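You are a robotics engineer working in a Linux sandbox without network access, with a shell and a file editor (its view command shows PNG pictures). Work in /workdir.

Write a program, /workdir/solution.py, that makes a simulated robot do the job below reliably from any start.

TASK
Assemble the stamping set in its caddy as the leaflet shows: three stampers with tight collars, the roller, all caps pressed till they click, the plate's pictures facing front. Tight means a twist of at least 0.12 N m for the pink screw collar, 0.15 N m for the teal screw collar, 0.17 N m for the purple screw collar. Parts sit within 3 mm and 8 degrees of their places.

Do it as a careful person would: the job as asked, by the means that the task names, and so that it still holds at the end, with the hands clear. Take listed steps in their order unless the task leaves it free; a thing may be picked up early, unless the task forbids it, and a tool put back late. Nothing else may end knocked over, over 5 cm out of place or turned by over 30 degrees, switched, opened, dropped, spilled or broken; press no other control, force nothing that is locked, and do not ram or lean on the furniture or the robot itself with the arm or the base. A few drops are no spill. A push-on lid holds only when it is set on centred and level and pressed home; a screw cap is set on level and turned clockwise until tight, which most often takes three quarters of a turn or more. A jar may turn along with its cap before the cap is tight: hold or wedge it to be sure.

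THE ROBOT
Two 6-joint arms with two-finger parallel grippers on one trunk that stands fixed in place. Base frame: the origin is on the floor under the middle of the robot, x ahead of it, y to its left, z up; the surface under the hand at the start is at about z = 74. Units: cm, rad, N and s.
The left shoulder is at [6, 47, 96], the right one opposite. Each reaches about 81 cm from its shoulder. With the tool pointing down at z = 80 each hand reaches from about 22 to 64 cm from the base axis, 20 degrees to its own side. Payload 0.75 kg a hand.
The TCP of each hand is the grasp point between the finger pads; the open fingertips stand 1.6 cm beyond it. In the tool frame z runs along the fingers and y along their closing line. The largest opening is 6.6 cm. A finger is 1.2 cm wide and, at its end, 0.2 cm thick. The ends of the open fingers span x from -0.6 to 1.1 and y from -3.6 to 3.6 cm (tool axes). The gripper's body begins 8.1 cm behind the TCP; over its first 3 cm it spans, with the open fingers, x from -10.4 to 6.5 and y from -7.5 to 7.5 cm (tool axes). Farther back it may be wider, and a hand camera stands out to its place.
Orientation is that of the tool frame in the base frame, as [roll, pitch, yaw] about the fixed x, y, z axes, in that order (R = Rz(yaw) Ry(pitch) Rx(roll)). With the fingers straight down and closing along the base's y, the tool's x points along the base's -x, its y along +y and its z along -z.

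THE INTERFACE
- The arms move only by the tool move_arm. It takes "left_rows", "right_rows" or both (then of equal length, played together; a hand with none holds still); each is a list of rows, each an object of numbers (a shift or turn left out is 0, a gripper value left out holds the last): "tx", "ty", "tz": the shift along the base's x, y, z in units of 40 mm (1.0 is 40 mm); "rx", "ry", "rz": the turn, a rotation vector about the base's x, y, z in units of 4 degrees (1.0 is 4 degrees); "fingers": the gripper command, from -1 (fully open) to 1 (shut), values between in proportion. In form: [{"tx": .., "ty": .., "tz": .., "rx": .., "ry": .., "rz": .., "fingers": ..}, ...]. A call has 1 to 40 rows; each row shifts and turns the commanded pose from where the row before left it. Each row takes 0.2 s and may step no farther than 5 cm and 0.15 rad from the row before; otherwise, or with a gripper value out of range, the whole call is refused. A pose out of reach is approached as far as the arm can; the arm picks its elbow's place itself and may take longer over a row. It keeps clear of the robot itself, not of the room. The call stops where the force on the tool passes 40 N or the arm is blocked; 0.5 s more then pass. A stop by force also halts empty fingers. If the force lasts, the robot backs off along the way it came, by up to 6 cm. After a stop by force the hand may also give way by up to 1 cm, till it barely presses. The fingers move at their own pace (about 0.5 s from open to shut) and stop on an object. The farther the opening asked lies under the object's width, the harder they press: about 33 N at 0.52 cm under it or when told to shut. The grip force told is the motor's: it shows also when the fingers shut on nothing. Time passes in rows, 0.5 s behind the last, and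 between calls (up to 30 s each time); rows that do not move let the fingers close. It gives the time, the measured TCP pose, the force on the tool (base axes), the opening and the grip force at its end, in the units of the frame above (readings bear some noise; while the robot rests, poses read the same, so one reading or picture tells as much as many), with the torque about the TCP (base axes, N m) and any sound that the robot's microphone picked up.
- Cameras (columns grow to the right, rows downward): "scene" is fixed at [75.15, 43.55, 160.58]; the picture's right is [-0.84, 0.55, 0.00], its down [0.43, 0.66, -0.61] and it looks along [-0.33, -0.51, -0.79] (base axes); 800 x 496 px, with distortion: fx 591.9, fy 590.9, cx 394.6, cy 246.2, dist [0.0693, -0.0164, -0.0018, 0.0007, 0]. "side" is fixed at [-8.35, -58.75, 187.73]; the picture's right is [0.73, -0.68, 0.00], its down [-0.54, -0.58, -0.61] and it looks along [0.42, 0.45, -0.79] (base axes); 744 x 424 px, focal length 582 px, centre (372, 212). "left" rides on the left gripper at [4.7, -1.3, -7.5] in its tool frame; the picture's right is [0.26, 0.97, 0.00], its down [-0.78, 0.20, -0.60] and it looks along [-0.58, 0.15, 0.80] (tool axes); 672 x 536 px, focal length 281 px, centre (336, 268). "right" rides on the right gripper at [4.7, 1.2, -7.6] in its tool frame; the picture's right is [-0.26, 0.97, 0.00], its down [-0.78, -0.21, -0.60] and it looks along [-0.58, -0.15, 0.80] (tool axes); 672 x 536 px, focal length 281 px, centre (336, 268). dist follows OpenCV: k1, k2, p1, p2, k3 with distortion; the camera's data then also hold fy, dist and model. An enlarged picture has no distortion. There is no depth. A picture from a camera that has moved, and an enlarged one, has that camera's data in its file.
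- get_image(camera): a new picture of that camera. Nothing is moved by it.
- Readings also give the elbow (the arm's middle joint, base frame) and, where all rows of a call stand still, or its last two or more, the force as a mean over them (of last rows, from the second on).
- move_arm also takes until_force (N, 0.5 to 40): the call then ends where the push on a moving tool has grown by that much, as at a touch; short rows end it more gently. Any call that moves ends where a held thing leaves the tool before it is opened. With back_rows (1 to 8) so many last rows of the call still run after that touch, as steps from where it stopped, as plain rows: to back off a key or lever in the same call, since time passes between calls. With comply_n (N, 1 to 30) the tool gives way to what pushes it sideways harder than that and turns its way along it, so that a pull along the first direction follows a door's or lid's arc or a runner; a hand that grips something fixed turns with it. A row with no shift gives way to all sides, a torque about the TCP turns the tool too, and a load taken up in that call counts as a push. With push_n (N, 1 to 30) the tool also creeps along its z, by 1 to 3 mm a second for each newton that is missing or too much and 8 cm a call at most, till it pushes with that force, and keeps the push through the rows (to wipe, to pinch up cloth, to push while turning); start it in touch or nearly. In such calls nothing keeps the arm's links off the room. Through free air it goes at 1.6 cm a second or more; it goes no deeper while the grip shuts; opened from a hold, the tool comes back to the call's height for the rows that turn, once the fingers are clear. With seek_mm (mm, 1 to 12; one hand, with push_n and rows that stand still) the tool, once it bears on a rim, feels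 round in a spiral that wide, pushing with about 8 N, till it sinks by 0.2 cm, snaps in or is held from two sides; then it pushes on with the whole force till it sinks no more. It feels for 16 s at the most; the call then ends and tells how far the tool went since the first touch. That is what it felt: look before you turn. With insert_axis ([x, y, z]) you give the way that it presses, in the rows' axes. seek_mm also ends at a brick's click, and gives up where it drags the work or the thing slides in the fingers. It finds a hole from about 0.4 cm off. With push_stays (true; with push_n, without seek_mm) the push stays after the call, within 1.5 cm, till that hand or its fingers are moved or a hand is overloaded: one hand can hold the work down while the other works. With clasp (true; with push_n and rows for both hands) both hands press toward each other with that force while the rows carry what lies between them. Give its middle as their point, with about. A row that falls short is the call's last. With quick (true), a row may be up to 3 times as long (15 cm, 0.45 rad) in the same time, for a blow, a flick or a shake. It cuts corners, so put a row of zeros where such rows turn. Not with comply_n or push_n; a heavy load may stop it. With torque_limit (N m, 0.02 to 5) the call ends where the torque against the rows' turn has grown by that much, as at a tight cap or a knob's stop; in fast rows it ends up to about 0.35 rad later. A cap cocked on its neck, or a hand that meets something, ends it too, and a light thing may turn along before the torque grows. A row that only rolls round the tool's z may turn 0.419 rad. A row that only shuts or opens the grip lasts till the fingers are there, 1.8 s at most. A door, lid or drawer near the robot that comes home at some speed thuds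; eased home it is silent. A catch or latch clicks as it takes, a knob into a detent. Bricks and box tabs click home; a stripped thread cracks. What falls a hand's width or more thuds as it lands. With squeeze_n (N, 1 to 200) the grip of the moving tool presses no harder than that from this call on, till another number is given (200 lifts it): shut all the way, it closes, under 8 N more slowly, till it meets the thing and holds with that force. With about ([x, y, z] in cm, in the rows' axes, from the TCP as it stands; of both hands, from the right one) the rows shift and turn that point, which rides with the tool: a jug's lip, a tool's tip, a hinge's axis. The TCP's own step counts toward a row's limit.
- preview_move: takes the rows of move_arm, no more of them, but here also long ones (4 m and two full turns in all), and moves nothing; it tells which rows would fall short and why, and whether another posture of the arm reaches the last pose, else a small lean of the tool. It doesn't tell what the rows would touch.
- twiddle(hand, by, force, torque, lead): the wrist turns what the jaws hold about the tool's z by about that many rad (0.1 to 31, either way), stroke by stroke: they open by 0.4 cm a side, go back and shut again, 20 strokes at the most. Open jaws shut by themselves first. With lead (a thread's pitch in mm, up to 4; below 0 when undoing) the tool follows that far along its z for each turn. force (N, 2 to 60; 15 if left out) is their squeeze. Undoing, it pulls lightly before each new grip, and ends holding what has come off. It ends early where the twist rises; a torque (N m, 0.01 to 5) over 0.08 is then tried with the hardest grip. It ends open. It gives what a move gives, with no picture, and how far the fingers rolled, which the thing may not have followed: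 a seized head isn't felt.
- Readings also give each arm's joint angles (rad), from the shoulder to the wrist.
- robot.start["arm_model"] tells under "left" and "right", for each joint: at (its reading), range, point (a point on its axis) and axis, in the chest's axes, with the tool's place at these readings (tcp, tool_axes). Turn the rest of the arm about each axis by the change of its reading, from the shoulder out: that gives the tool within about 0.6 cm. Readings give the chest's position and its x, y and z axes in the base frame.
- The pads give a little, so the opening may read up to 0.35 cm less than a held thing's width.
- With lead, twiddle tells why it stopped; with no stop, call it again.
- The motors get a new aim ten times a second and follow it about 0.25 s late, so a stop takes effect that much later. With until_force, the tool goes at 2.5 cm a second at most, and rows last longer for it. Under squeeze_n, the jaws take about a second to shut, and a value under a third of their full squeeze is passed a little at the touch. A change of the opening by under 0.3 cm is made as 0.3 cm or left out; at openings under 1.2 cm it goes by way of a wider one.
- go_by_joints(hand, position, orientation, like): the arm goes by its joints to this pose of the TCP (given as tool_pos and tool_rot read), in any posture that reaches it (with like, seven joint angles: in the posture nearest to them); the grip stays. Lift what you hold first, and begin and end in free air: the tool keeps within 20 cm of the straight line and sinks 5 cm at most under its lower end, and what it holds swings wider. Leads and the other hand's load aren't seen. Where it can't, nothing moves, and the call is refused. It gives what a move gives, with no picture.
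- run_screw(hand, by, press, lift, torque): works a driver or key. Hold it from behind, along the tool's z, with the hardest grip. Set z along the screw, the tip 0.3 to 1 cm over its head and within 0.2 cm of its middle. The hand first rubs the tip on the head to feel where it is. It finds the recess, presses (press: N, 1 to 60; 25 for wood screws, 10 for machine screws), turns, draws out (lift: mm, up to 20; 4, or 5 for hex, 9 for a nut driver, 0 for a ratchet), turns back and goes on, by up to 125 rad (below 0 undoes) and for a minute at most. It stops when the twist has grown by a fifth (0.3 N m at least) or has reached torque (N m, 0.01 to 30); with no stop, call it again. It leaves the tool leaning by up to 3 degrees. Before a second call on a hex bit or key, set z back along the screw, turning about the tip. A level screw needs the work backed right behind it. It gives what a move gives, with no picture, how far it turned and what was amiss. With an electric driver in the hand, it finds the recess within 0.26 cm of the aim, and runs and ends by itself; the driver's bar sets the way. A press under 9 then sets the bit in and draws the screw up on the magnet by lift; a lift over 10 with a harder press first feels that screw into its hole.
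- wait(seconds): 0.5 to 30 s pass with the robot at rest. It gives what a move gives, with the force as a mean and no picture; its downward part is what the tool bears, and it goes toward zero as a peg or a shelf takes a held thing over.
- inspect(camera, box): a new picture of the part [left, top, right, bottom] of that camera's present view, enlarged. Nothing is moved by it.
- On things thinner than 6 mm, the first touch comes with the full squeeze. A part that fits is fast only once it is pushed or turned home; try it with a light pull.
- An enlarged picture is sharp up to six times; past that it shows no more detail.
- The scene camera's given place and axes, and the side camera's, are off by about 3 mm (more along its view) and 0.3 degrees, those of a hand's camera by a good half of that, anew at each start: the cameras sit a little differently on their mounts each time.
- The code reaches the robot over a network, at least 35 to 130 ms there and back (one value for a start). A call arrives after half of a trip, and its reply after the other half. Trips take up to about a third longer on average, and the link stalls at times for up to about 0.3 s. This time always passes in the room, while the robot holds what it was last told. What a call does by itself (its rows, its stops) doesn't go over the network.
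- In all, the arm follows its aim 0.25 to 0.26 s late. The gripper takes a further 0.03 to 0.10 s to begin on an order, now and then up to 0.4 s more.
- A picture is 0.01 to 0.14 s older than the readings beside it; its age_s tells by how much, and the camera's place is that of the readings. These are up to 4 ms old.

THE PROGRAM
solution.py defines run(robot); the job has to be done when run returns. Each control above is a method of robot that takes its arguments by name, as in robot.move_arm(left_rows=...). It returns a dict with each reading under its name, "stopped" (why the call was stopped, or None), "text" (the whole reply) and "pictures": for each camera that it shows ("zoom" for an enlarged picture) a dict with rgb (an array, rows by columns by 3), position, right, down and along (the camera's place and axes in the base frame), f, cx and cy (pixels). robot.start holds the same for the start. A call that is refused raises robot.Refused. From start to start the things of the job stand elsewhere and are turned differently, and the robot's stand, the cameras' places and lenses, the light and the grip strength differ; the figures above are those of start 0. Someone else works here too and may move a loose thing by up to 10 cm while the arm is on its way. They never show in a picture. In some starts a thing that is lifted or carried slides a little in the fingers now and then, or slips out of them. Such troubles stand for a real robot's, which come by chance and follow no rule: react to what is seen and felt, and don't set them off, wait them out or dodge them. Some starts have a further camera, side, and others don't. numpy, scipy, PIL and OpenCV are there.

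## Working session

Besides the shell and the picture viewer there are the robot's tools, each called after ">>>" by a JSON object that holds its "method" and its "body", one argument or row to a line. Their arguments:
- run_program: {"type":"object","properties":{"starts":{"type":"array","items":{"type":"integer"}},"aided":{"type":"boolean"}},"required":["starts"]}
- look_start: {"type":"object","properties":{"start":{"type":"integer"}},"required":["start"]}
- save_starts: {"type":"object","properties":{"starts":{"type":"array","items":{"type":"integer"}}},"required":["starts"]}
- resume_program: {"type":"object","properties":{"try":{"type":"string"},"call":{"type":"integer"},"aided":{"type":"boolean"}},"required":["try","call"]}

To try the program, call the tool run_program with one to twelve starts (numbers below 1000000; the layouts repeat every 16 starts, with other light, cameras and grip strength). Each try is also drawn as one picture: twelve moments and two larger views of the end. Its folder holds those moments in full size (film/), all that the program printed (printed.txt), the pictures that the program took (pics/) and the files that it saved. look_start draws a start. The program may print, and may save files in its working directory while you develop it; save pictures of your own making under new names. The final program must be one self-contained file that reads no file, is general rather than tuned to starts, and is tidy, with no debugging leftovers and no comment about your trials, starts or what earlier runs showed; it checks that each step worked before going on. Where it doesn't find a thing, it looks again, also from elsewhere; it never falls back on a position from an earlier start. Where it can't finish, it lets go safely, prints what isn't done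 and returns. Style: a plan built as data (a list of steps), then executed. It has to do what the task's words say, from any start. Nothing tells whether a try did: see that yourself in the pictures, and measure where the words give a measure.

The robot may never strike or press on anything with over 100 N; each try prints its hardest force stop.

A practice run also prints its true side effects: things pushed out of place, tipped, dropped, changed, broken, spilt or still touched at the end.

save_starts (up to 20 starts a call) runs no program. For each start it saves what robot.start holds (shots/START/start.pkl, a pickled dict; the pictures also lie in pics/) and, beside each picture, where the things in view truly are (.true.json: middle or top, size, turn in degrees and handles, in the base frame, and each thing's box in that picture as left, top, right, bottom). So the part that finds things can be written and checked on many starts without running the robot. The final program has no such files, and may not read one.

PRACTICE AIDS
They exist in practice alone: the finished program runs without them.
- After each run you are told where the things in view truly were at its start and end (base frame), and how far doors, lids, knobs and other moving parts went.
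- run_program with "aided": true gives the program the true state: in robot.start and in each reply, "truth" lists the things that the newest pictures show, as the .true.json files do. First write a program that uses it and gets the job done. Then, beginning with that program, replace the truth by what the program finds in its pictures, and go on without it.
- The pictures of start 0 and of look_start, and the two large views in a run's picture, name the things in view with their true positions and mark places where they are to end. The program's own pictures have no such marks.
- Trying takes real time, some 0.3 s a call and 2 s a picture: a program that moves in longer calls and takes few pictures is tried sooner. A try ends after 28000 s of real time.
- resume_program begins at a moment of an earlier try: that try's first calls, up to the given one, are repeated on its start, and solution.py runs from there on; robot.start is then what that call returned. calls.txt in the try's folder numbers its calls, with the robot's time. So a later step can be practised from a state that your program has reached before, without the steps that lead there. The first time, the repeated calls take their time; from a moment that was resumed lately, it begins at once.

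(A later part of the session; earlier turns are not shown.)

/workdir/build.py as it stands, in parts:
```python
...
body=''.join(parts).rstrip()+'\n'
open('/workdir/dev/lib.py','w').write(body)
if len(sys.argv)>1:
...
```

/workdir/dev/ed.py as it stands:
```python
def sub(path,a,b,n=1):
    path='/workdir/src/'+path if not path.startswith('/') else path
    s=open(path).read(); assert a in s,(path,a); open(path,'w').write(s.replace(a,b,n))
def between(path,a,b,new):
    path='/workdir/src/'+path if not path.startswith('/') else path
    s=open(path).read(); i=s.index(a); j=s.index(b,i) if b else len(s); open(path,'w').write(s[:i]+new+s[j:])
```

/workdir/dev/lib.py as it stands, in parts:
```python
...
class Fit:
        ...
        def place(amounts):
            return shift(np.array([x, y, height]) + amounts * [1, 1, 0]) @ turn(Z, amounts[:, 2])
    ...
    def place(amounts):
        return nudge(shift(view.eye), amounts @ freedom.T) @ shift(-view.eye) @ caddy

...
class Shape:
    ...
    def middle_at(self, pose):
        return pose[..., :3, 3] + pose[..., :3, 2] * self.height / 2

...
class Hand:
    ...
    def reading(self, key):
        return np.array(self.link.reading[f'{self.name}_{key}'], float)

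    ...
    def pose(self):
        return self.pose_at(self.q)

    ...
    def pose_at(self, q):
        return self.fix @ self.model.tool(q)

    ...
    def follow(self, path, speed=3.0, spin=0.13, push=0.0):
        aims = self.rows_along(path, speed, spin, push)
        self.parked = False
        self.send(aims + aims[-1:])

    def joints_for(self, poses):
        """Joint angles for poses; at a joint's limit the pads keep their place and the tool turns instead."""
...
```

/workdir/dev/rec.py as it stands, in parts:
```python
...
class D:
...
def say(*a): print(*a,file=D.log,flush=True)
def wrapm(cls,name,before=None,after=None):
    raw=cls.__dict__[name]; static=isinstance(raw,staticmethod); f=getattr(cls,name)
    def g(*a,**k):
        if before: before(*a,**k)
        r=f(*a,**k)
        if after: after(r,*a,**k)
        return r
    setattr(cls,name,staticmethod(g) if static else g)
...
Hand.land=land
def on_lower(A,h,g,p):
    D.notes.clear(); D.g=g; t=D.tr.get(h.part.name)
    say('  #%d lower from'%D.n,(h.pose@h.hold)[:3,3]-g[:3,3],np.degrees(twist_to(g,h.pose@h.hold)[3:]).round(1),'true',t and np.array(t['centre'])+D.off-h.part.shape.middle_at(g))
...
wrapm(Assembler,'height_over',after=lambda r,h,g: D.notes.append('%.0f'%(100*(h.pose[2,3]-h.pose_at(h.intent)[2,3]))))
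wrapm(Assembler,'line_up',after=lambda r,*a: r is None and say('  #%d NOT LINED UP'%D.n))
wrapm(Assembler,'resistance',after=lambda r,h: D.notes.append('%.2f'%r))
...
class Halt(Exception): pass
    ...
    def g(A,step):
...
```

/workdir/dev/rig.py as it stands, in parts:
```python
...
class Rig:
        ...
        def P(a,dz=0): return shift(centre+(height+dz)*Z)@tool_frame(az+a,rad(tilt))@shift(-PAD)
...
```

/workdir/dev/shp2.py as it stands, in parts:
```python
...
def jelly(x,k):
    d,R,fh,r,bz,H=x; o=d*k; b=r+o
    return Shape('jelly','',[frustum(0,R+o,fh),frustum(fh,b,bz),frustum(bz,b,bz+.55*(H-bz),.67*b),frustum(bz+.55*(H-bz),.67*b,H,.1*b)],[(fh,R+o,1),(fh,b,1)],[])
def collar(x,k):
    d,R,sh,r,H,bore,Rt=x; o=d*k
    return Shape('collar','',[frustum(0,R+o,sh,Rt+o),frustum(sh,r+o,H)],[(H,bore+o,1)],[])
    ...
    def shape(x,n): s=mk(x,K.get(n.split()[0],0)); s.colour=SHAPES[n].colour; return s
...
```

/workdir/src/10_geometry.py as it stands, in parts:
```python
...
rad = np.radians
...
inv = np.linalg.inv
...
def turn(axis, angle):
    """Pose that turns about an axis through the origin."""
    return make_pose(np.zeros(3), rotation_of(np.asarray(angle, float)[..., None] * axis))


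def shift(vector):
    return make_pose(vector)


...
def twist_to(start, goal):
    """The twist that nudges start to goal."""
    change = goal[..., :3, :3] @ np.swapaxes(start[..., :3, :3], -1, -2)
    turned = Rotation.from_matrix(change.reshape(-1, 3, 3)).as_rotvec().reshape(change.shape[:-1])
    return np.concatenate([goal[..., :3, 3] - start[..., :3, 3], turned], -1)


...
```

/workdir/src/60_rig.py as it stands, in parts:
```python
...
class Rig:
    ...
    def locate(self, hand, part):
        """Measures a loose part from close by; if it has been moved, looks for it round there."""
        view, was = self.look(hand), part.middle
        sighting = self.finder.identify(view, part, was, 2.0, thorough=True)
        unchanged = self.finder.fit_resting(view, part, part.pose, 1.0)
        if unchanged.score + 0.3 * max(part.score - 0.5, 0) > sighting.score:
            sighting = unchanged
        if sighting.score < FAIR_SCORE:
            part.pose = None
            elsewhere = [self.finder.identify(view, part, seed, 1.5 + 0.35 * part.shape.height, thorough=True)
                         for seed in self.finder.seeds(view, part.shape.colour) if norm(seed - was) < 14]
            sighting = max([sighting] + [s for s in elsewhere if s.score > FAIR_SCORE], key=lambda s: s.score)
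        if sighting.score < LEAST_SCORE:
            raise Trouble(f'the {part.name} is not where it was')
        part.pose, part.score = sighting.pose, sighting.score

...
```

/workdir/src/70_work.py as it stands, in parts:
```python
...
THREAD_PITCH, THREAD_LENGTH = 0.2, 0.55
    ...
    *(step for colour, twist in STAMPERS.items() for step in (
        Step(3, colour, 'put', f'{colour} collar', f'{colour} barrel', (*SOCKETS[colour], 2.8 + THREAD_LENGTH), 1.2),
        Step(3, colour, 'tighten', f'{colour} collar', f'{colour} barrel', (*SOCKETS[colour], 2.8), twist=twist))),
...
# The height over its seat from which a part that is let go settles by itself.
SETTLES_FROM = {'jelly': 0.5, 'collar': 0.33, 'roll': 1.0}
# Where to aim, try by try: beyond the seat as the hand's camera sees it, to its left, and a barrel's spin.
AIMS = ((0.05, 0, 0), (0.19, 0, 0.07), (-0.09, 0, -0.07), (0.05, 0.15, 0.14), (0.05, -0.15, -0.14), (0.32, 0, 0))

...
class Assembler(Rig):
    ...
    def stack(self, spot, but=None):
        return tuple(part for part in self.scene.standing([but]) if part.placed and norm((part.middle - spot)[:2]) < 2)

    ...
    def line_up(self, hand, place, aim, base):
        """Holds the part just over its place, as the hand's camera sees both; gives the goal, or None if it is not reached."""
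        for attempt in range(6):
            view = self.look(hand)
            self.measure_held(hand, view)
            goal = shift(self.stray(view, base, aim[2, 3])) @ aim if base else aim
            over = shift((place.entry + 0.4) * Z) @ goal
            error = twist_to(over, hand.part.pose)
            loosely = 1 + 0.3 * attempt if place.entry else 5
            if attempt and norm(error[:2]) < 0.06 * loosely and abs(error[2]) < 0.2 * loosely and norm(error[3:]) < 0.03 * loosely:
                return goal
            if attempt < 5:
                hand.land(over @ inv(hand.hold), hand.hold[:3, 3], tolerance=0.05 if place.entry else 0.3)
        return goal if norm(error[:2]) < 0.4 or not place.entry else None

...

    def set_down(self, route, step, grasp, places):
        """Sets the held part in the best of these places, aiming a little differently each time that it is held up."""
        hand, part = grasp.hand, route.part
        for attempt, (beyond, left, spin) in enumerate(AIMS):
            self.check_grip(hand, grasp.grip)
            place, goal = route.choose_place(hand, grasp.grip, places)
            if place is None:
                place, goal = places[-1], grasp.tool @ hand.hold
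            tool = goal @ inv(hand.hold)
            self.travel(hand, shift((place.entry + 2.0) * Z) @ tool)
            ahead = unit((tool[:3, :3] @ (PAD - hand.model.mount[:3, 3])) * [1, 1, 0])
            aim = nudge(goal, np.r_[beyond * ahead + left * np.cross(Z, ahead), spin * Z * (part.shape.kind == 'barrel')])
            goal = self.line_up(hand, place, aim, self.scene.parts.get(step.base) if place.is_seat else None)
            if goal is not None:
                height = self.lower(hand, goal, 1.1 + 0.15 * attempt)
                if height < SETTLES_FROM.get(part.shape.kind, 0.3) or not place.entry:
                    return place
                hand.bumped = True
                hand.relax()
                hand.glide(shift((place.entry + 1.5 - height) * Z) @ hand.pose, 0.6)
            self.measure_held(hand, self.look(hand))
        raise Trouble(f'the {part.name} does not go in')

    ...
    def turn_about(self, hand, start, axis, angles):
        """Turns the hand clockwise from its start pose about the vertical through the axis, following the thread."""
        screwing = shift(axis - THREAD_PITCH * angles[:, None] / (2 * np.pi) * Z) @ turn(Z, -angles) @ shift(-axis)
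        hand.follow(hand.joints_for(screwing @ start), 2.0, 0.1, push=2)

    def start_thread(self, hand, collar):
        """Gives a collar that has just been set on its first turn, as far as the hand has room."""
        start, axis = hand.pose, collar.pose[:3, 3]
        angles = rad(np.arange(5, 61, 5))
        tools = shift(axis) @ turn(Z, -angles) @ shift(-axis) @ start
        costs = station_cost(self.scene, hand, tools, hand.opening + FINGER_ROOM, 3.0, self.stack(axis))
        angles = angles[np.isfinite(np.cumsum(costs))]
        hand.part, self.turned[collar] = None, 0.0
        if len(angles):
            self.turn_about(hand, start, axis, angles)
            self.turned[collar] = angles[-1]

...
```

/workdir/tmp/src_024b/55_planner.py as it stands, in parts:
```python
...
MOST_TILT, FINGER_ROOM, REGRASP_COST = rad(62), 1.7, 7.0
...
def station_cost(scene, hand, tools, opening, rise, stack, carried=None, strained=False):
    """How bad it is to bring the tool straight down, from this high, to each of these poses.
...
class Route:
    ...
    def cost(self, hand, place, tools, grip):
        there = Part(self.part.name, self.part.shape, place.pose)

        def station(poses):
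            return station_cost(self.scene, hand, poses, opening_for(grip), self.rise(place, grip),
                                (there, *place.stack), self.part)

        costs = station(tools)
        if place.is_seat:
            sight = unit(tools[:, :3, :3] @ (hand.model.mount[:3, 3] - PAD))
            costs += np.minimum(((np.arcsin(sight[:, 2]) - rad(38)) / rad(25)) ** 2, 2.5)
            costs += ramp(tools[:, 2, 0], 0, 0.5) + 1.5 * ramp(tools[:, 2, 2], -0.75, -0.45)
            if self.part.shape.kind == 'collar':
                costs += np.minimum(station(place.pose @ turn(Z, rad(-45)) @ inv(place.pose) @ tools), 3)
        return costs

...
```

```bash
cd /workdir; cat src/46_find.py; cat src/45_scene.py
```

```text
# ---------------------------------------------------------------- finding parts

SURE_SCORE, FAIR_SCORE, LEAST_SCORE = 0.75, 0.58, 0.42


@dataclass
class Sighting:
    """A fitted pose, how well it explains the picture in all, and the share of its edges that showed."""
    pose: np.ndarray
    score: float
    support: float = 0.0


def fill(mask, view, points, value):
    corners = cv2.convexHull(np.clip(view.project(points), -1e3, 1e4).astype(np.float32))
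    return cv2.fillConvexPoly(mask, np.round(corners * 16).astype(np.int32), value, cv2.LINE_8, 4)


def silhouette(view, shape, pose):
    """The pixels in which a part shows its colour."""
    mask = np.zeros_like(view.clear)
    for piece in shape.pieces:
        fill(mask, view, apply(pose, piece), 1)
    if shape.bore:
        ends = [fill(np.zeros_like(mask), view, apply(pose, ring(shape.bore, height)), 1) for height in (0.3, shape.height)]
        mask &= 1 - (ends[0] & ends[1])
    if shape.kind == 'plate' and apply(inv(pose), view.eye[None])[0, 0] < -0.1:
        face = (shape.points[shape.points[:, 0] < 0] - shape.middle) * [1, 0.97, 0.97] + shape.middle
        fill(mask, view, apply(pose, face), 0)
    return mask


def template(view, shape, pose):
    """Weights that give the mean inside a part's silhouette less the mean just round it."""
    inside = silhouette(view, shape, pose)
    width = 2 * int(0.45 * view.fineness) + 1
    around = cv2.dilate(inside, cv2.getStructuringElement(cv2.MORPH_ELLIPSE, (width, width))) - inside
    return (inside / max(inside.sum(), 1) - around / max(around.sum(), 1)).astype(np.float32)


def overlap(view, shape, pose, unlike):
    """How well a part's colour fills its silhouette and, where unlike things lie behind, ends there: 1 at best."""
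    weights, evidence = template(view, shape, pose) * view.clear, view.evidence(shape.colour)
    inside, around = np.maximum(weights, 0), np.maximum(-weights, 0) * unlike
    return (inside * evidence).sum() / max(inside.sum(), 0.4) - (around * evidence).sum() / max(around.sum(), 0.4)


def slide_to_match(view, shape, pose, reach):
    """Slides a part level, by up to reach, to where its silhouette matches best."""
    weights = template(view, shape, pose)
    left, top, width, height = cv2.boundingRect((weights != 0).astype(np.uint8))
    if not width:
        return Sighting(pose, -1.0)
    steps = int(reach * view.fineness)
    evidence = np.where(view.clear, view.evidence(shape.colour), np.float32(0.35))
    evidence = np.pad(evidence, steps)[top:top + height + 2 * steps, left:left + width + 2 * steps]
    scores = cv2.matchTemplate(evidence, weights[top:top + height, left:left + width], cv2.TM_CCORR)
    _, score, _, best = cv2.minMaxLoc(scores)
    middle = shape.middle_at(pose)
    return Sighting(shift(view.on_level(view.project(middle) + np.array(best) - steps, middle[2]) - middle) @ pose, score)


def fit_plate(view, shape, pose, freedom, pivot):
    """Fits the plate by its blue face and rim as a whole, since it is too thin to show two edges."""
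    def placed(amounts):
        return nudge(shift(pivot), freedom @ amounts) @ shift(-pivot) @ pose

    def blurred(image, width):
        return cv2.GaussianBlur(image * near, (0, 0), max(width * view.fineness, 0.7))

    def likeness(amounts, seen, width):
        drawn = blurred(silhouette(view, shape, placed(amounts)), width)
        return (drawn * seen).sum() ** 2 / ((drawn ** 2).sum() * (seen ** 2).sum() + 1.0)

    near = np.zeros_like(view.clear)
    view.hide(apply(pose, shape.points), 2.0 * view.fineness, near, 1)
    near = (near * view.clear).astype(np.float32)
    random, best, spread = np.random.default_rng(0), np.zeros(freedom.shape[1]), np.eye(freedom.shape[1])
    for width in (0.3, 0.25, 0.2, 0.15, 0.1, 0.08, 0.06, 0.06):
        seen = blurred(view.evidence(shape.colour), width)
        trials = np.r_[best[None], best + random.standard_normal((60, len(best))) @ spread.T]
        scores = np.array([likeness(amounts, seen, width) - 0.004 * amounts @ amounts for amounts in trials])
        elite = trials[np.argsort(-scores)[:10]]
        best, spread = elite[0], np.linalg.cholesky(np.cov(elite.T) + 0.004 * np.eye(len(best)))
    return Sighting(placed(best), scores.max(), scores.max())


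class Finder:
    """Measures the parts' poses in views of the scene."""

    def __init__(self, scene):
        self.scene = scene

    def window(self, view, part, point, half, fineness):
        """A crop about a point in which the known things in front of it are blanked."""
        crop = view.crop(point, half, fineness)
        self.scene.mark_zones(crop)
        in_front = [other for other in self.scene.standing([part])
                    if norm(other.middle - view.eye) < norm(point - view.eye) and norm((other.middle - point)[:2]) > 1.5]
        self.scene.cover(crop, in_front, 0.1, crop.clear)
        return crop

    def close_window(self, view, part, pose):
        shape = part.shape
        return self.window(view, part, shape.middle_at(pose), shape.extent + 2.5, 24)

    def unlike(self, crop, part):
        """The pixels in which no other known thing has the part's colour."""
        mask, colour = np.ones_like(crop.clear), part.shape.colour
        self.scene.cover(crop, [other for other in self.scene.standing([part]) if other.shape.colour == colour], 0.1, mask)
        if part.shape.kind == 'barrel':
            crop.hide(apply(self.scene.caddy, np.r_[SOCKETS[colour], 0] + ring(SOCKET_SIZES[colour] * 1.15, 0, 6, np.pi / 6)), 1, mask)
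        return mask

    def edges_in_scene(self, part, unlike):
        """The edge model of a part, less what is hidden and with due regard to things of its colour."""
        caddy, others, outline = self.scene.caddy, self.scene.standing([part]), part_edges(part.shape)

        def model(view, pose):
            edges = outline(view, pose)
            shown = (edges.points[:, 2] > caddy[2, 3] + 0.15) | (self.scene.inset(CADDY_BOX, edges.points) < 0)
            rays = edges.points[:, None] + unit(view.eye - edges.points)[:, None] * np.arange(0.15, 8, 0.3)[:, None]
            for other in others:
                if norm((other.middle - part.shape.middle_at(pose))[:2]) < 2:
                    shown &= shape_distance(other.shape, other.pose, rays).min(1) > 0.04
            beside = view.sample(unlike, view.project(edges.points) + 3 * edges.normals)
            style = np.where(beside, edges.style, CREASE)
            return Edges(edges.points[shown], edges.normals[shown], style[shown], edges.colour)
        return model

    def showing_plate(self, shape, pose):
        """The plate less what is sunk in a slot."""
        foot = pose[:3, 3]
        tops = [self.scene.fixture(box)[0][2, 3] + box[1][2] for box in (PLATE_HOLDER, CADDY_BOX)
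                if self.scene.inset(box, foot) > 0 and pose[2, 2] > 0.9]
        sunk = np.clip(max(tops, default=foot[2]) - foot[2], 0, 2)
        return replace(shape, pieces=[np.maximum(shape.points, [-np.inf, -np.inf, sunk])])

    def refine(self, crop, part, pose, freedom, reach, pivot=None):
        """Fits a part that may be off the pose by reach cm, and scores the fit."""
        shape = part.shape
        pivot = shape.middle_at(pose) if pivot is None else pivot
        if shape.kind == 'plate':
            return fit_plate(crop, self.showing_plate(shape, pose), pose, freedom, pivot)
        finest = max(2.0, 0.08 * crop.fineness)
        reaches = [r for r in reach * crop.fineness * 0.65 ** np.arange(6) if r > finest] + [finest] * 2
        unlike = self.unlike(crop, part)
        fit = fit_edges([crop], self.edges_in_scene(part, unlike), pose, freedom, reaches, pivot)
        support = fit.support * min(1.0, fit.count / 25)
        return Sighting(fit.pose, 0.5 * support + 0.5 * overlap(crop, shape, fit.pose, unlike), support)

    def rest_freedom(self, part, pose):
        """How far a resting part may be off a pose; more where it may lean on the board's edge."""
        middle = part.shape.middle_at(pose)
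        leaning = min(abs(self.scene.inset(box, middle)) for box in (BOARD_BOX, CADDY_BOX)) < part.shape.radius + 1
        lying = abs(pose[2, 2]) < 0.7
        tilt = 0.12 if leaning else 0.04 if lying else 0.015
        return np.diag([0.5, 0.5, 0.35 if leaning else 0.12, tilt, tilt, 0.25])

    def rests(self, shape, point):
        """The ways in which a part may rest at a point, in groups that look alike."""
        spot = self.scene.ground(point)
        groups = []
        for tilt in rad(shape.rests):
            period = shape.symmetry if abs(np.cos(tilt)) > 0.9 else 2 * np.pi
            groups.append([shape.resting(spot, tilt, yaw) for yaw in np.arange(0, max(period - 0.01, 0.01), rad(15))])
        if abs(self.scene.inset(BOARD_BOX, spot)) < shape.radius + 0.5:
            inward = np.diff(self.scene.inset(BOARD_BOX, spot + 0.01 * np.array([[-X, X], [-Y, Y], [Z, Z]])))[:, 0]
            foot = np.r_[spot[:2], self.scene.caddy[2, 3] + BOARD_TOP - BOARD_HEIGHT / 2]
            over_edge = shift(foot) @ turn(unit(np.cross(inward, Z)), BOARD_HEIGHT / (1.6 * shape.radius)) @ shift(-spot)
            groups.append([over_edge @ pose for pose in groups[0]])
        return groups

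    def fit_standing(self, view, part, pose, play=1.0):
        """Fits a part that should stand in this pose in a slot or on a stack, with the play that it has there."""
        foot = np.r_[pose[:2, 3], min(pose[2, 3] + 0.7, self.scene.caddy[2, 3] - 1.2)]
        freedom = np.diag([0.05, 0.05, 0.04, 0.02, 0.02, 0.03 * (part.shape.kind == 'barrel')]) * play
        if part.shape.kind == 'plate':
            freedom = np.diag([0.15, 0.15, 0.1, 0.012, 0.06, 0.012]) * play ** 0.5
        return self.refine(self.close_window(view, part, pose), part, pose, freedom, 0.3 * play ** 0.5, foot)

    def fit_berthed(self, view, part, berth):
        """Fits a part in a berth, where it may also sit askew."""
        straight = self.fit_standing(view, part, berth)
        if straight.score > SURE_SCORE:
            return straight
        freedom = np.diag([0.4, 0.4, 0.4, 0.15, 0.15, 0.2 * bool(part.shape.symmetry)])
        askew = self.refine(self.close_window(view, part, berth), part, shift(0.3 * Z) @ berth, freedom, 1.0)
        askew.score -= 0.08
        return max(straight, askew, key=lambda s: s.score)

    def fit_resting(self, view, part, pose, reach):
        """Fits a loose part near a pose; one that is not upright has to fit the better."""
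        for berth in part.berths:
            if part.shape.alike(berth, pose):
                return self.fit_berthed(view, part, berth)
        crop = self.close_window(view, part, pose)
        pose = slide_to_match(crop, part.shape, pose, reach).pose
        sighting = self.refine(crop, part, pose, self.rest_freedom(part, pose), 0.45)
        sighting.score -= 0.0 if pose[2, 2] > 0.9 else 0.03 if pose[2, 2] > -0.9 else 0.08
        return sighting

    def identify(self, view, part, point, reach, thorough=False):
        """The best sighting of a loose part within reach of a point."""
        shape = part.shape
        coarse = self.window(view, part, point, shape.extent + reach + 2.5, 9)
        starts = []
        for group in self.rests(shape, point):
            matches = sorted((slide_to_match(coarse, shape, pose, reach) for pose in group), key=lambda s: -s.score)
            starts += matches[:1] + [s for s in matches if s.pose[:3, 2] @ matches[0].pose[:3, 2] < -0.5][:1]
            starts += matches[1:4] if thorough and len(group) == 4 else []
        least = max(0.2, max(start.score for start in starts) - (0.3 if thorough else 0.15))
        sightings = [Sighting(None, 0.0)] + [self.fit_berthed(view, part, berth) for berth in part.berths
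                                             if thorough and norm(shape.middle_at(berth) - point) < reach + 1]
        for start in starts:
            if start.score > least:
                middle = shape.middle_at(start.pose)
                pose = shift(self.settle(view, middle, self.scene.ground(point)[2]) - middle) @ start.pose
                sightings.append(self.fit_resting(view, part, pose, 0.6))
        return max(sightings, key=lambda s: s.score)

    def settle(self, view, middle, assumed):
        """Moves a point along its ray, if the ground under it is not at the assumed height."""
        for drop in (CADDY_HEIGHT, CADDY_HEIGHT + BOARD_HEIGHT, 0.0):
            height = self.scene.caddy[2, 3] - drop
            moved = view.on_level(view.project(middle), middle[2] + height - assumed)
            if abs(self.scene.ground(moved)[2] - height) < 0.01:
                return moved
        return middle

    def seeds(self, view, colour):
        """Spots on and about the board where something of this colour may be."""
        scene, fineness = self.scene, 5
        free = view.clear.copy()
        scene.cover(view, scene.standing(), 0.3, free)
        if colour == 'pale':
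            for box in (PLATE_HOLDER, HANDLE_BLOCK):
                scene.cover_box(view, scene.fixture(box), 0.2, free)
        for colour_in_socket, socket in SOCKETS.items():
            view.hide(apply(scene.caddy, np.r_[socket, 0] + ring(1.2 * SOCKET_SIZES[colour_in_socket], 0)), 1, free)
        if scene.leaflet is not None:
            scene.cover_box(view, scene.leaflet_box(), -0.3, free)
        x, y = np.meshgrid(np.arange(-28, 26, 1 / fineness), np.arange(-47, 47, 1 / fineness), indexing='ij')
        spots = apply(scene.board, np.dstack([x, y, np.full_like(x, BOARD_TOP + 1.2)]))
        pixels = view.project(spots)
        rgb = cv2.GaussianBlur(view.rgb, (0, 0), max(0.3, 0.4 * view.scale(scene.caddy[:3, 3]) / fineness))
        inside = (pixels.clip(0, np.array(rgb.shape[1::-1]) - 1.0))
        usable = view.sample(free, pixels) * (view.local(spots)[..., 2] > 2) * (spots[..., 0] > ROBOT_BENCH[1][0])
        chart = Image(view.sample(rgb, inside), fineness)
        scene.mark_zones(view)
        chart.clear, chart.zones = usable.astype(np.uint8), view.zones[tuple(np.moveaxis(inside.astype(int), 2, 0)[::-1])]
        evidence = chart.evidence(colour) * usable
        blobs = cv2.GaussianBlur(evidence, (0, 0), 0.8 * fineness) - cv2.GaussianBlur(evidence, (0, 0), 3 * fineness)
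        peaks = (blobs == cv2.dilate(blobs, np.ones((5 * fineness, 5 * fineness)))) & (blobs > (0.05 if colour == 'blue' else 0.14))
        return spots[peaks][np.argsort(-blobs[peaks])][:8]

    @staticmethod
    def best_views(views, shape, pose):
        """The three views, at most, that show a place best."""
        points, middle = apply(pose, shape.points[::5]), shape.middle_at(pose)
        merits = [view.sample(view.clear, view.project(points)).mean() ** 6 * min(view.scale(middle), 25) for view in views]
        return [views[index] for index in np.argsort(merits)[::-1][:3] if merits[index] >= min(5, max(merits))]

    def confirm(self, views, part, pose):
        """A sighting as the views that show its place best judge it together."""
        sightings = [self.fit_resting(view, part, pose, 0.8) for view in self.best_views(views, part.shape, pose)]
        sightings.sort(key=lambda s: -s.score)
        return Sighting(sightings[0].pose, np.average([s.score for s in sightings], weights=(3, 2, 1)[:len(sightings)]))

    def judge(self, views, part):
        """How well a part that has been put in its place shows there."""
        return max(self.fit_standing(view, part, part.pose, 2.0).score for view in self.best_views(views, part.shape, part.pose))

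    def search(self, view_groups, parts):
        """Looks for lost parts; later groups of views are searched only for what is still in doubt."""
        views = [view for group in view_groups for view in group]
        for colour in (*HUES, 'blue', 'pale'):
            options = {part: [] for part in parts if part.shape.colour == colour}
            for group in view_groups:
                options = {part: known for part, known in options.items() if part.pose is None or part.score < SURE_SCORE}
                for part in options:
                    part.pose = None
                seeds = [(view, seed) for view in group if options for seed in self.seeds(view, colour)]
                for part, known in options.items():
                    found = [self.identify(view, part, seed, 1.5 + 0.35 * part.shape.height) for view, seed in seeds]
                    found += [Sighting(berth, 1.0) for berth in part.berths]
                    for sighting in sorted(found, key=lambda s: -s.score)[:6]:
                        if sighting.score > LEAST_SCORE and not any(part.shape.alike(sighting.pose, s.pose) for s in known):
                            known.append(self.confirm(views, part, sighting.pose))
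                self.share_out(options)

    @staticmethod
    def share_out(options):
        """Gives each part one of its sightings at most, no two in one place, for the highest total score."""
        def total(choice):
            chosen = [(part.shape, sighting) for part, sighting in zip(options, choice) if sighting]
            if any(shape_distance(a, seen_a.pose, b.middle_at(seen_b.pose)) < 0.8
                   for (a, seen_a), (b, seen_b) in itertools.permutations(chosen, 2)):
                return -1.0
            return sum(sighting.score - LEAST_SCORE for _, sighting in chosen)

        shortlists = [[None] + sorted(known, key=lambda s: -s.score)[:4] for known in options.values()]
        for part, sighting in zip(options, max(itertools.product(*shortlists), key=total)):
            if sighting:
                part.pose, part.score = sighting.pose, sighting.score


# ---------------------------------------------------------------- the scene

# Fixtures in the caddy's frame: middle and half sizes.
BOARD_TOP = -CADDY_HEIGHT
CADDY_BOX = (np.array([0, 0, BOARD_TOP / 2]), np.r_[CADDY_HALF, CADDY_HEIGHT / 2])
BOARD_BOX = (np.r_[BOARD_MIDDLE, BOARD_TOP - BOARD_HEIGHT / 2], np.r_[BOARD_HALF, BOARD_HEIGHT / 2])
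PLATE_HOLDER = (np.array([-16.1, -9.5, BOARD_TOP + 0.7]), np.array([1.2, 4.0, 0.7]))
HANDLE_BLOCK = (np.array([5.5, -27.5, BOARD_TOP + 1.0]), np.array([1.8, 1.8, 1.0]))
ROBOT_BENCH = (shift([0, 0, 60]), np.array([20.5, 100, 23.5]))
BOX_CORNERS = np.array(list(itertools.product((-1, 1), repeat=3)))


def outside_distance(excess):
    return norm(np.maximum(excess, 0), axis=-1) + np.minimum(excess.max(-1), 0)


def box_distance(pose, half, points):
    return outside_distance(np.abs((points - pose[:3, 3]) @ pose[:3, :3]) - half)


def shape_distance(shape, pose, points):
    if shape.kind == 'plate':
        return box_distance(pose @ shift(shape.middle), np.abs(shape.points - shape.middle).max(0), points)
    local = (points - pose[:3, 3]) @ pose[:3, :3]
    out, up = norm(local[..., :2], axis=-1), local[..., 2]
    return np.min([outside_distance(np.stack([out - radius, np.maximum(low - up, up - high)], -1))
                   for low, high, radius in shape.spans], 0)


@dataclass(eq=False)
class Part:
    """A part, where it was last seen (None if lost) and how surely, and whether it is in its place.

    Its berths are the poses, off the ground or in a holder, in which it may be expected.
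    """
    name: str
    shape: Shape
    pose: np.ndarray = None
    score: float = 0.0
    placed: bool = False
    berths: list = field(default_factory=list)

    @property
    def middle(self):
        return self.shape.middle_at(self.pose)

    def expect_at(self, pose):
        self.berths = [berth for berth in self.berths if not self.shape.alike(berth, pose)] + [pose]


class Scene:
    """The caddy, the board (in the frame that the caddy had at first), the leaflet and the parts."""

    def __init__(self, caddy):
        self.caddy, self.board, self.leaflet = caddy, caddy, None
        self.parts = {name: Part(name, shape) for name, shape in SHAPES.items()}
        self.parts['plate'].berths.append(caddy @ shift(np.r_[PLATE_HOLDER[0][:2], BOARD_TOP]))

    def fixture(self, box):
        return (self.caddy if box is CADDY_BOX else self.board) @ shift(box[0]), box[1]

    def slide_caddy(self, pose):
        """Takes note that the caddy has slid, with what stands in it."""
        moved = make_pose(np.r_[pose[:2, 3], self.caddy[2, 3]], set_upright(pose))
        for part in self.standing():
            if part.placed:
                part.pose = moved @ inv(self.caddy) @ part.pose
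        self.caddy = moved

    def standing(self, but=()):
        return [part for part in self.parts.values() if part.pose is not None and part not in but]

    def inset(self, box, point):
        """How far a point lies inside a fixture, seen from above."""
        pose, half = self.fixture(box)
        return (half - np.abs((point - pose[:3, 3]) @ pose[:3, :3]))[..., :2].min(-1)

    def ground(self, point):
        """The spot under a point on the caddy, the board or the table."""
        drop = (0.0 if self.inset(CADDY_BOX, point) > 0 else CADDY_HEIGHT if self.inset(BOARD_BOX, point) > 0
                else CADDY_HEIGHT + BOARD_HEIGHT)
        return np.r_[point[:2], self.caddy[2, 3] - drop]

    def leaflet_box(self):
        leaning = self.leaflet @ turn(Y, LEAFLET_LEAN) @ shift([0.5, 0, 15])
        return leaning, np.array([0.6, LEAFLET_HALF + 0.5, 15])

    def over_ground(self, points, stack=()):
        """Distances to the table, the board, the caddy and the parts of this stack."""
        distances = [points[..., 2] - self.caddy[2, 3] + CADDY_HEIGHT + BOARD_HEIGHT]
        distances += [box_distance(*self.fixture(box), points) for box in (CADDY_BOX, BOARD_BOX)]
        return np.min(distances + [shape_distance(part.shape, part.pose, points) for part in stack], 0)

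    def to_obstacles(self, points, but=(), far=3.0):
        """Distances, up to far, to everything that stands on the ground."""
        distances = np.full(points.shape[:-1], far)
        boxes = [self.fixture(PLATE_HOLDER), self.fixture(HANDLE_BLOCK), ROBOT_BENCH]
        for box in boxes + ([] if self.leaflet is None else [self.leaflet_box()]):
            distances = np.minimum(distances, box_distance(*box, points))
        for part in self.standing(but):
            near = ((points - part.middle) ** 2).sum(-1) < (part.shape.extent + far) ** 2
            distances[near] = np.minimum(distances[near], shape_distance(part.shape, part.pose, points[near]))
        return distances

    def cover(self, view, parts, margin, mask):
        for part in parts:
            for piece in part.shape.pieces:
                view.hide(apply(part.pose, piece), margin * view.scale(part.middle) + 1, mask)

    def cover_box(self, view, box, margin, mask, value=0):
        pose, half = box
        view.hide(apply(pose, BOX_CORNERS * (half + margin)), 0, mask, value)

    def mark_zones(self, view):
        """Numbers the things that lie behind the parts in a view."""
        boxes = [self.fixture(box) for box in (BOARD_BOX, PLATE_HOLDER, HANDLE_BLOCK, CADDY_BOX)]
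        for zone, box in enumerate(([] if self.leaflet is None else [self.leaflet_box()]) + boxes, 1):
            self.cover_box(view, box, 0, view.zones, zone)
```

```bash
cd /workdir; cp -r src tmp/src_026; cat > tmp/e1.py <<'EOF'
import sys; sys.path.insert(0,'/workdir/dev')
from ed import *
F='70_work.py'
sub(F,"2.8 + THREAD_LENGTH), 1.2)","2.8 + THREAD_LENGTH), 0.85)")
sub(F,"'collar': 0.33,","'collar': 0.65,")
sub(F,"AIMS = ((0.05, 0, 0), (0.19, 0, 0.07), (-0.09, 0, -0.07), (0.05, 0.15, 0.14), (0.05, -0.15, -0.14), (0.32, 0, 0))",
 "AIMS = ((0, 0, 0), (-0.1, 0, 0), (0.14, 0, 0), (0, 0.14, 0.1), (0, -0.14, -0.1), (-0.22, 0, 0), (0.28, 0, 0))")
sub(F,"over = shift((place.entry + 0.4) * Z) @ goal","over = shift((place.entry + 0.45) * Z) @ goal")
between(F,"    @staticmethod\n    def height_over","    def set_down",'''    @staticmethod
    def lower(hand, goal, height, twist):
        """Lowers the held part in one smooth move, turning it clockwise; gives the height over its goal that it comes to."""
        top = (hand.pose_at(hand.intent) @ hand.hold)[2, 3] - goal[2, 3]
        heights, angles = np.linspace((top, 0), (height, twist), 7)[1:].T
        hand.follow(hand.joints_for(shift(heights[:, None] * Z) @ goal @ turn(Z, -angles) @ inv(hand.hold)), 0.3, 0.04)
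        return (hand.pose @ hand.hold)[2, 3] - goal[2, 3]

    def room_to_turn(self, hand, pose):
        """How far the hand can turn the part that it holds clockwise from this pose."""
        angles, axis = rad(np.arange(5, 91, 5)), pose[:3, 3]
        tools = shift(axis) @ turn(Z, -angles) @ shift(-axis) @ pose @ inv(hand.hold)
        costs = station_cost(self.scene, hand, tools, hand.opening + FINGER_ROOM, 3.0, self.stack(axis), hand.part)
        return max(angles[np.isfinite(np.cumsum(costs))], default=0.0)

    def insert(self, hand, place, goal):
        """Lowers the held part a little way in and, while it follows, on to its goal; gives its height over that.

        A collar is turned meanwhile, which lets it slip over the jelly. Once a part is in, the hand yields to its guide.
        """
        twist = 0.4 * self.room_to_turn(hand, goal) if place.is_seat and hand.part.shape.kind == 'collar' else 0.0
        most_lag = 0.35
        for height in (*np.arange(place.entry - 0.55, 0.2, -0.8), -0.1):
            reached = self.lower(hand, goal, height, twist)
            if reached - height > most_lag:
                break
            goal = shift(((hand.pose @ hand.hold)[:3, 3] - goal[:3, 3]) * [1, 1, 0]) @ goal @ turn(Z, -twist)
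            most_lag, twist = 0.5, 0.7 * twist
        return reached

''')
sub(F,"for attempt, (beyond, left, spin) in enumerate(AIMS):","for beyond, left, spin in AIMS:")
sub(F,"height = self.lower(hand, goal, 1.1 + 0.15 * attempt)","height = self.insert(hand, place, goal)")
between(F,"    def start_thread","    @staticmethod\n    def resistance",'''    def start_thread(self, hand, collar):
        """Gives a collar that has just been set on its first turn, as far as the hand has room."""
        self.turned[collar] = min(self.room_to_turn(hand, collar.pose), rad(45))
        self.turn_about(hand, hand.pose, collar.pose[:3, 3], np.linspace(0, self.turned[collar], 10)[1:])

''')
sub('55_planner.py',"costs += np.minimum(station(place.pose @ turn(Z, rad(-45)) @ inv(place.pose) @ tools), 3)",
 """for angle, most in ((-45, 3), (-80, 1)):
                    costs += np.minimum(station(place.pose @ turn(Z, rad(angle)) @ inv(place.pose) @ tools), most)""")
sub('60_rig.py',"if unchanged.score + 0.3 * max(part.score - 0.5, 0) > sighting.score:","if unchanged.score + (0.35 if part.pose[2, 2] > 0.9 else 0.15) * max(part.score - 0.4, 0) > sighting.score:")
sub('60_rig.py',"        part.pose, part.score = sighting.pose, sighting.score\n\n    def measure","        part.pose, part.score = sighting.pose, max(sighting.score, part.score * (sighting is unchanged))\n\n    def measure")
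R='/workdir/dev/rec.py'
between(R,"def on_lower","wrapm(Assembler,'line_up'",'''def on_insert(A,h,P,g):
    D.notes.clear(); D.g=g; t=D.tr.get(h.part.name)
    say('  #%d insert from'%D.n,(h.pose@h.hold)[:3,3]-g[:3,3],np.degrees(twist_to(g,h.pose@h.hold)[3:]).round(1),'true',t and np.array(t['centre'])+D.off-h.part.shape.middle_at(g))
def inserted(r,A,h,P,g):
    say('  #%d INS %s %s %.2f'%(D.n,h.part.name,'seat' if P.is_seat else 'rest',r),'F',h.reading('contact_force').round(0),'|',' | '.join(D.notes)); D.notes.clear()
wrapm(Assembler,'insert',on_insert,inserted)
wrapm(Assembler,'lower',after=lambda r,h,g,height,tw: D.notes.append('%.0f'%(100*(r-height))+' d%.0f,%.0f'%tuple(100*((h.pose@h.hold)[:2,3]-g[:2,3]))+(' tw%.0f'%np.degrees(tw) if tw else '')))
''')
EOF
python tmp/e1.py; python build.py rec "troubles=6"; python -c "import solution"; sed -n 1,99p src/10_geometry.py
```

```text
"""Assembles the stamping set in its caddy.

Lengths are in cm, angles in rad, forces in N. A pose is a 4 x 4 matrix.
"""
import itertools
from collections import Counter
from dataclasses import dataclass, field, replace
from functools import partial

import cv2
import numpy as np
from scipy.spatial.transform import Rotation

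# ---------------------------------------------------------------- geometry

X, Y, Z = np.eye(3)
DOWN = np.diag([-1.0, 1.0, -1.0, 1.0])
rad = np.radians
norm = np.linalg.norm
inv = np.linalg.inv


def unit(vector):
    return vector / np.maximum(norm(vector, axis=-1, keepdims=True), 1e-12)


def make_pose(position, rotation=np.eye(3)):
    position, rotation = np.asarray(position, float), np.asarray(rotation, float)
    pose = np.zeros(np.broadcast_shapes(position.shape[:-1], rotation.shape[:-2]) + (4, 4))
    pose[..., :3, :3], pose[..., :3, 3], pose[..., 3, 3] = rotation, position, 1.0
    return pose


def rotation_of(vector):
    vector = np.asarray(vector, float)
    return Rotation.from_rotvec(vector.reshape(-1, 3)).as_matrix().reshape(vector.shape + (3,))


def turn(axis, angle):
    """Pose that turns about an axis through the origin."""
    return make_pose(np.zeros(3), rotation_of(np.asarray(angle, float)[..., None] * axis))


def shift(vector):
    return make_pose(vector)


def apply(pose, points):
    return points @ np.swapaxes(pose[..., :3, :3], -1, -2) + pose[..., None, :3, 3]


def nudge(pose, twist):
    """The pose shifted by twist[:3] and turned about its own origin by twist[3:]."""
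    twist = np.asarray(twist, float)
    return make_pose(pose[..., :3, 3] + twist[..., :3], rotation_of(twist[..., 3:]) @ pose[..., :3, :3])


def twist_to(start, goal):
    """The twist that nudges start to goal."""
    change = goal[..., :3, :3] @ np.swapaxes(start[..., :3, :3], -1, -2)
    turned = Rotation.from_matrix(change.reshape(-1, 3, 3)).as_rotvec().reshape(change.shape[:-1])
    return np.concatenate([goal[..., :3, 3] - start[..., :3, 3], turned], -1)


def angle_between(a, b):
    return np.arccos(np.clip((unit(a) * unit(b)).sum(-1), -1, 1))


def heading(vector):
    return np.arctan2(vector[..., 1], vector[..., 0])


def compass(angle):
    """Level unit vectors with these headings."""
    return np.stack([np.cos(angle), np.sin(angle), np.zeros_like(angle)], -1)


def wrap(angle, period=2 * np.pi):
    return (angle + period / 2) % period - period / 2


def set_upright(pose):
    """The rotation about the vertical that is nearest to the pose's."""
    return turn(Z, heading(pose[:3, 0]))[:3, :3]


def tool_frame(azimuth, tilt, roll=0.0):
    """Tool leaning by tilt from straight down, its fingers toward the azimuth."""
    return turn(Z, azimuth) @ turn(Y, -np.asarray(tilt)) @ DOWN @ turn(Z, roll)


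class Trouble(Exception):
    """A step did not work out; the scene has to be looked at again."""


# A picture that makes no sense may also upset the fitting.
SETBACKS = (Trouble, ValueError, ArithmeticError, LookupError, cv2.error)
```

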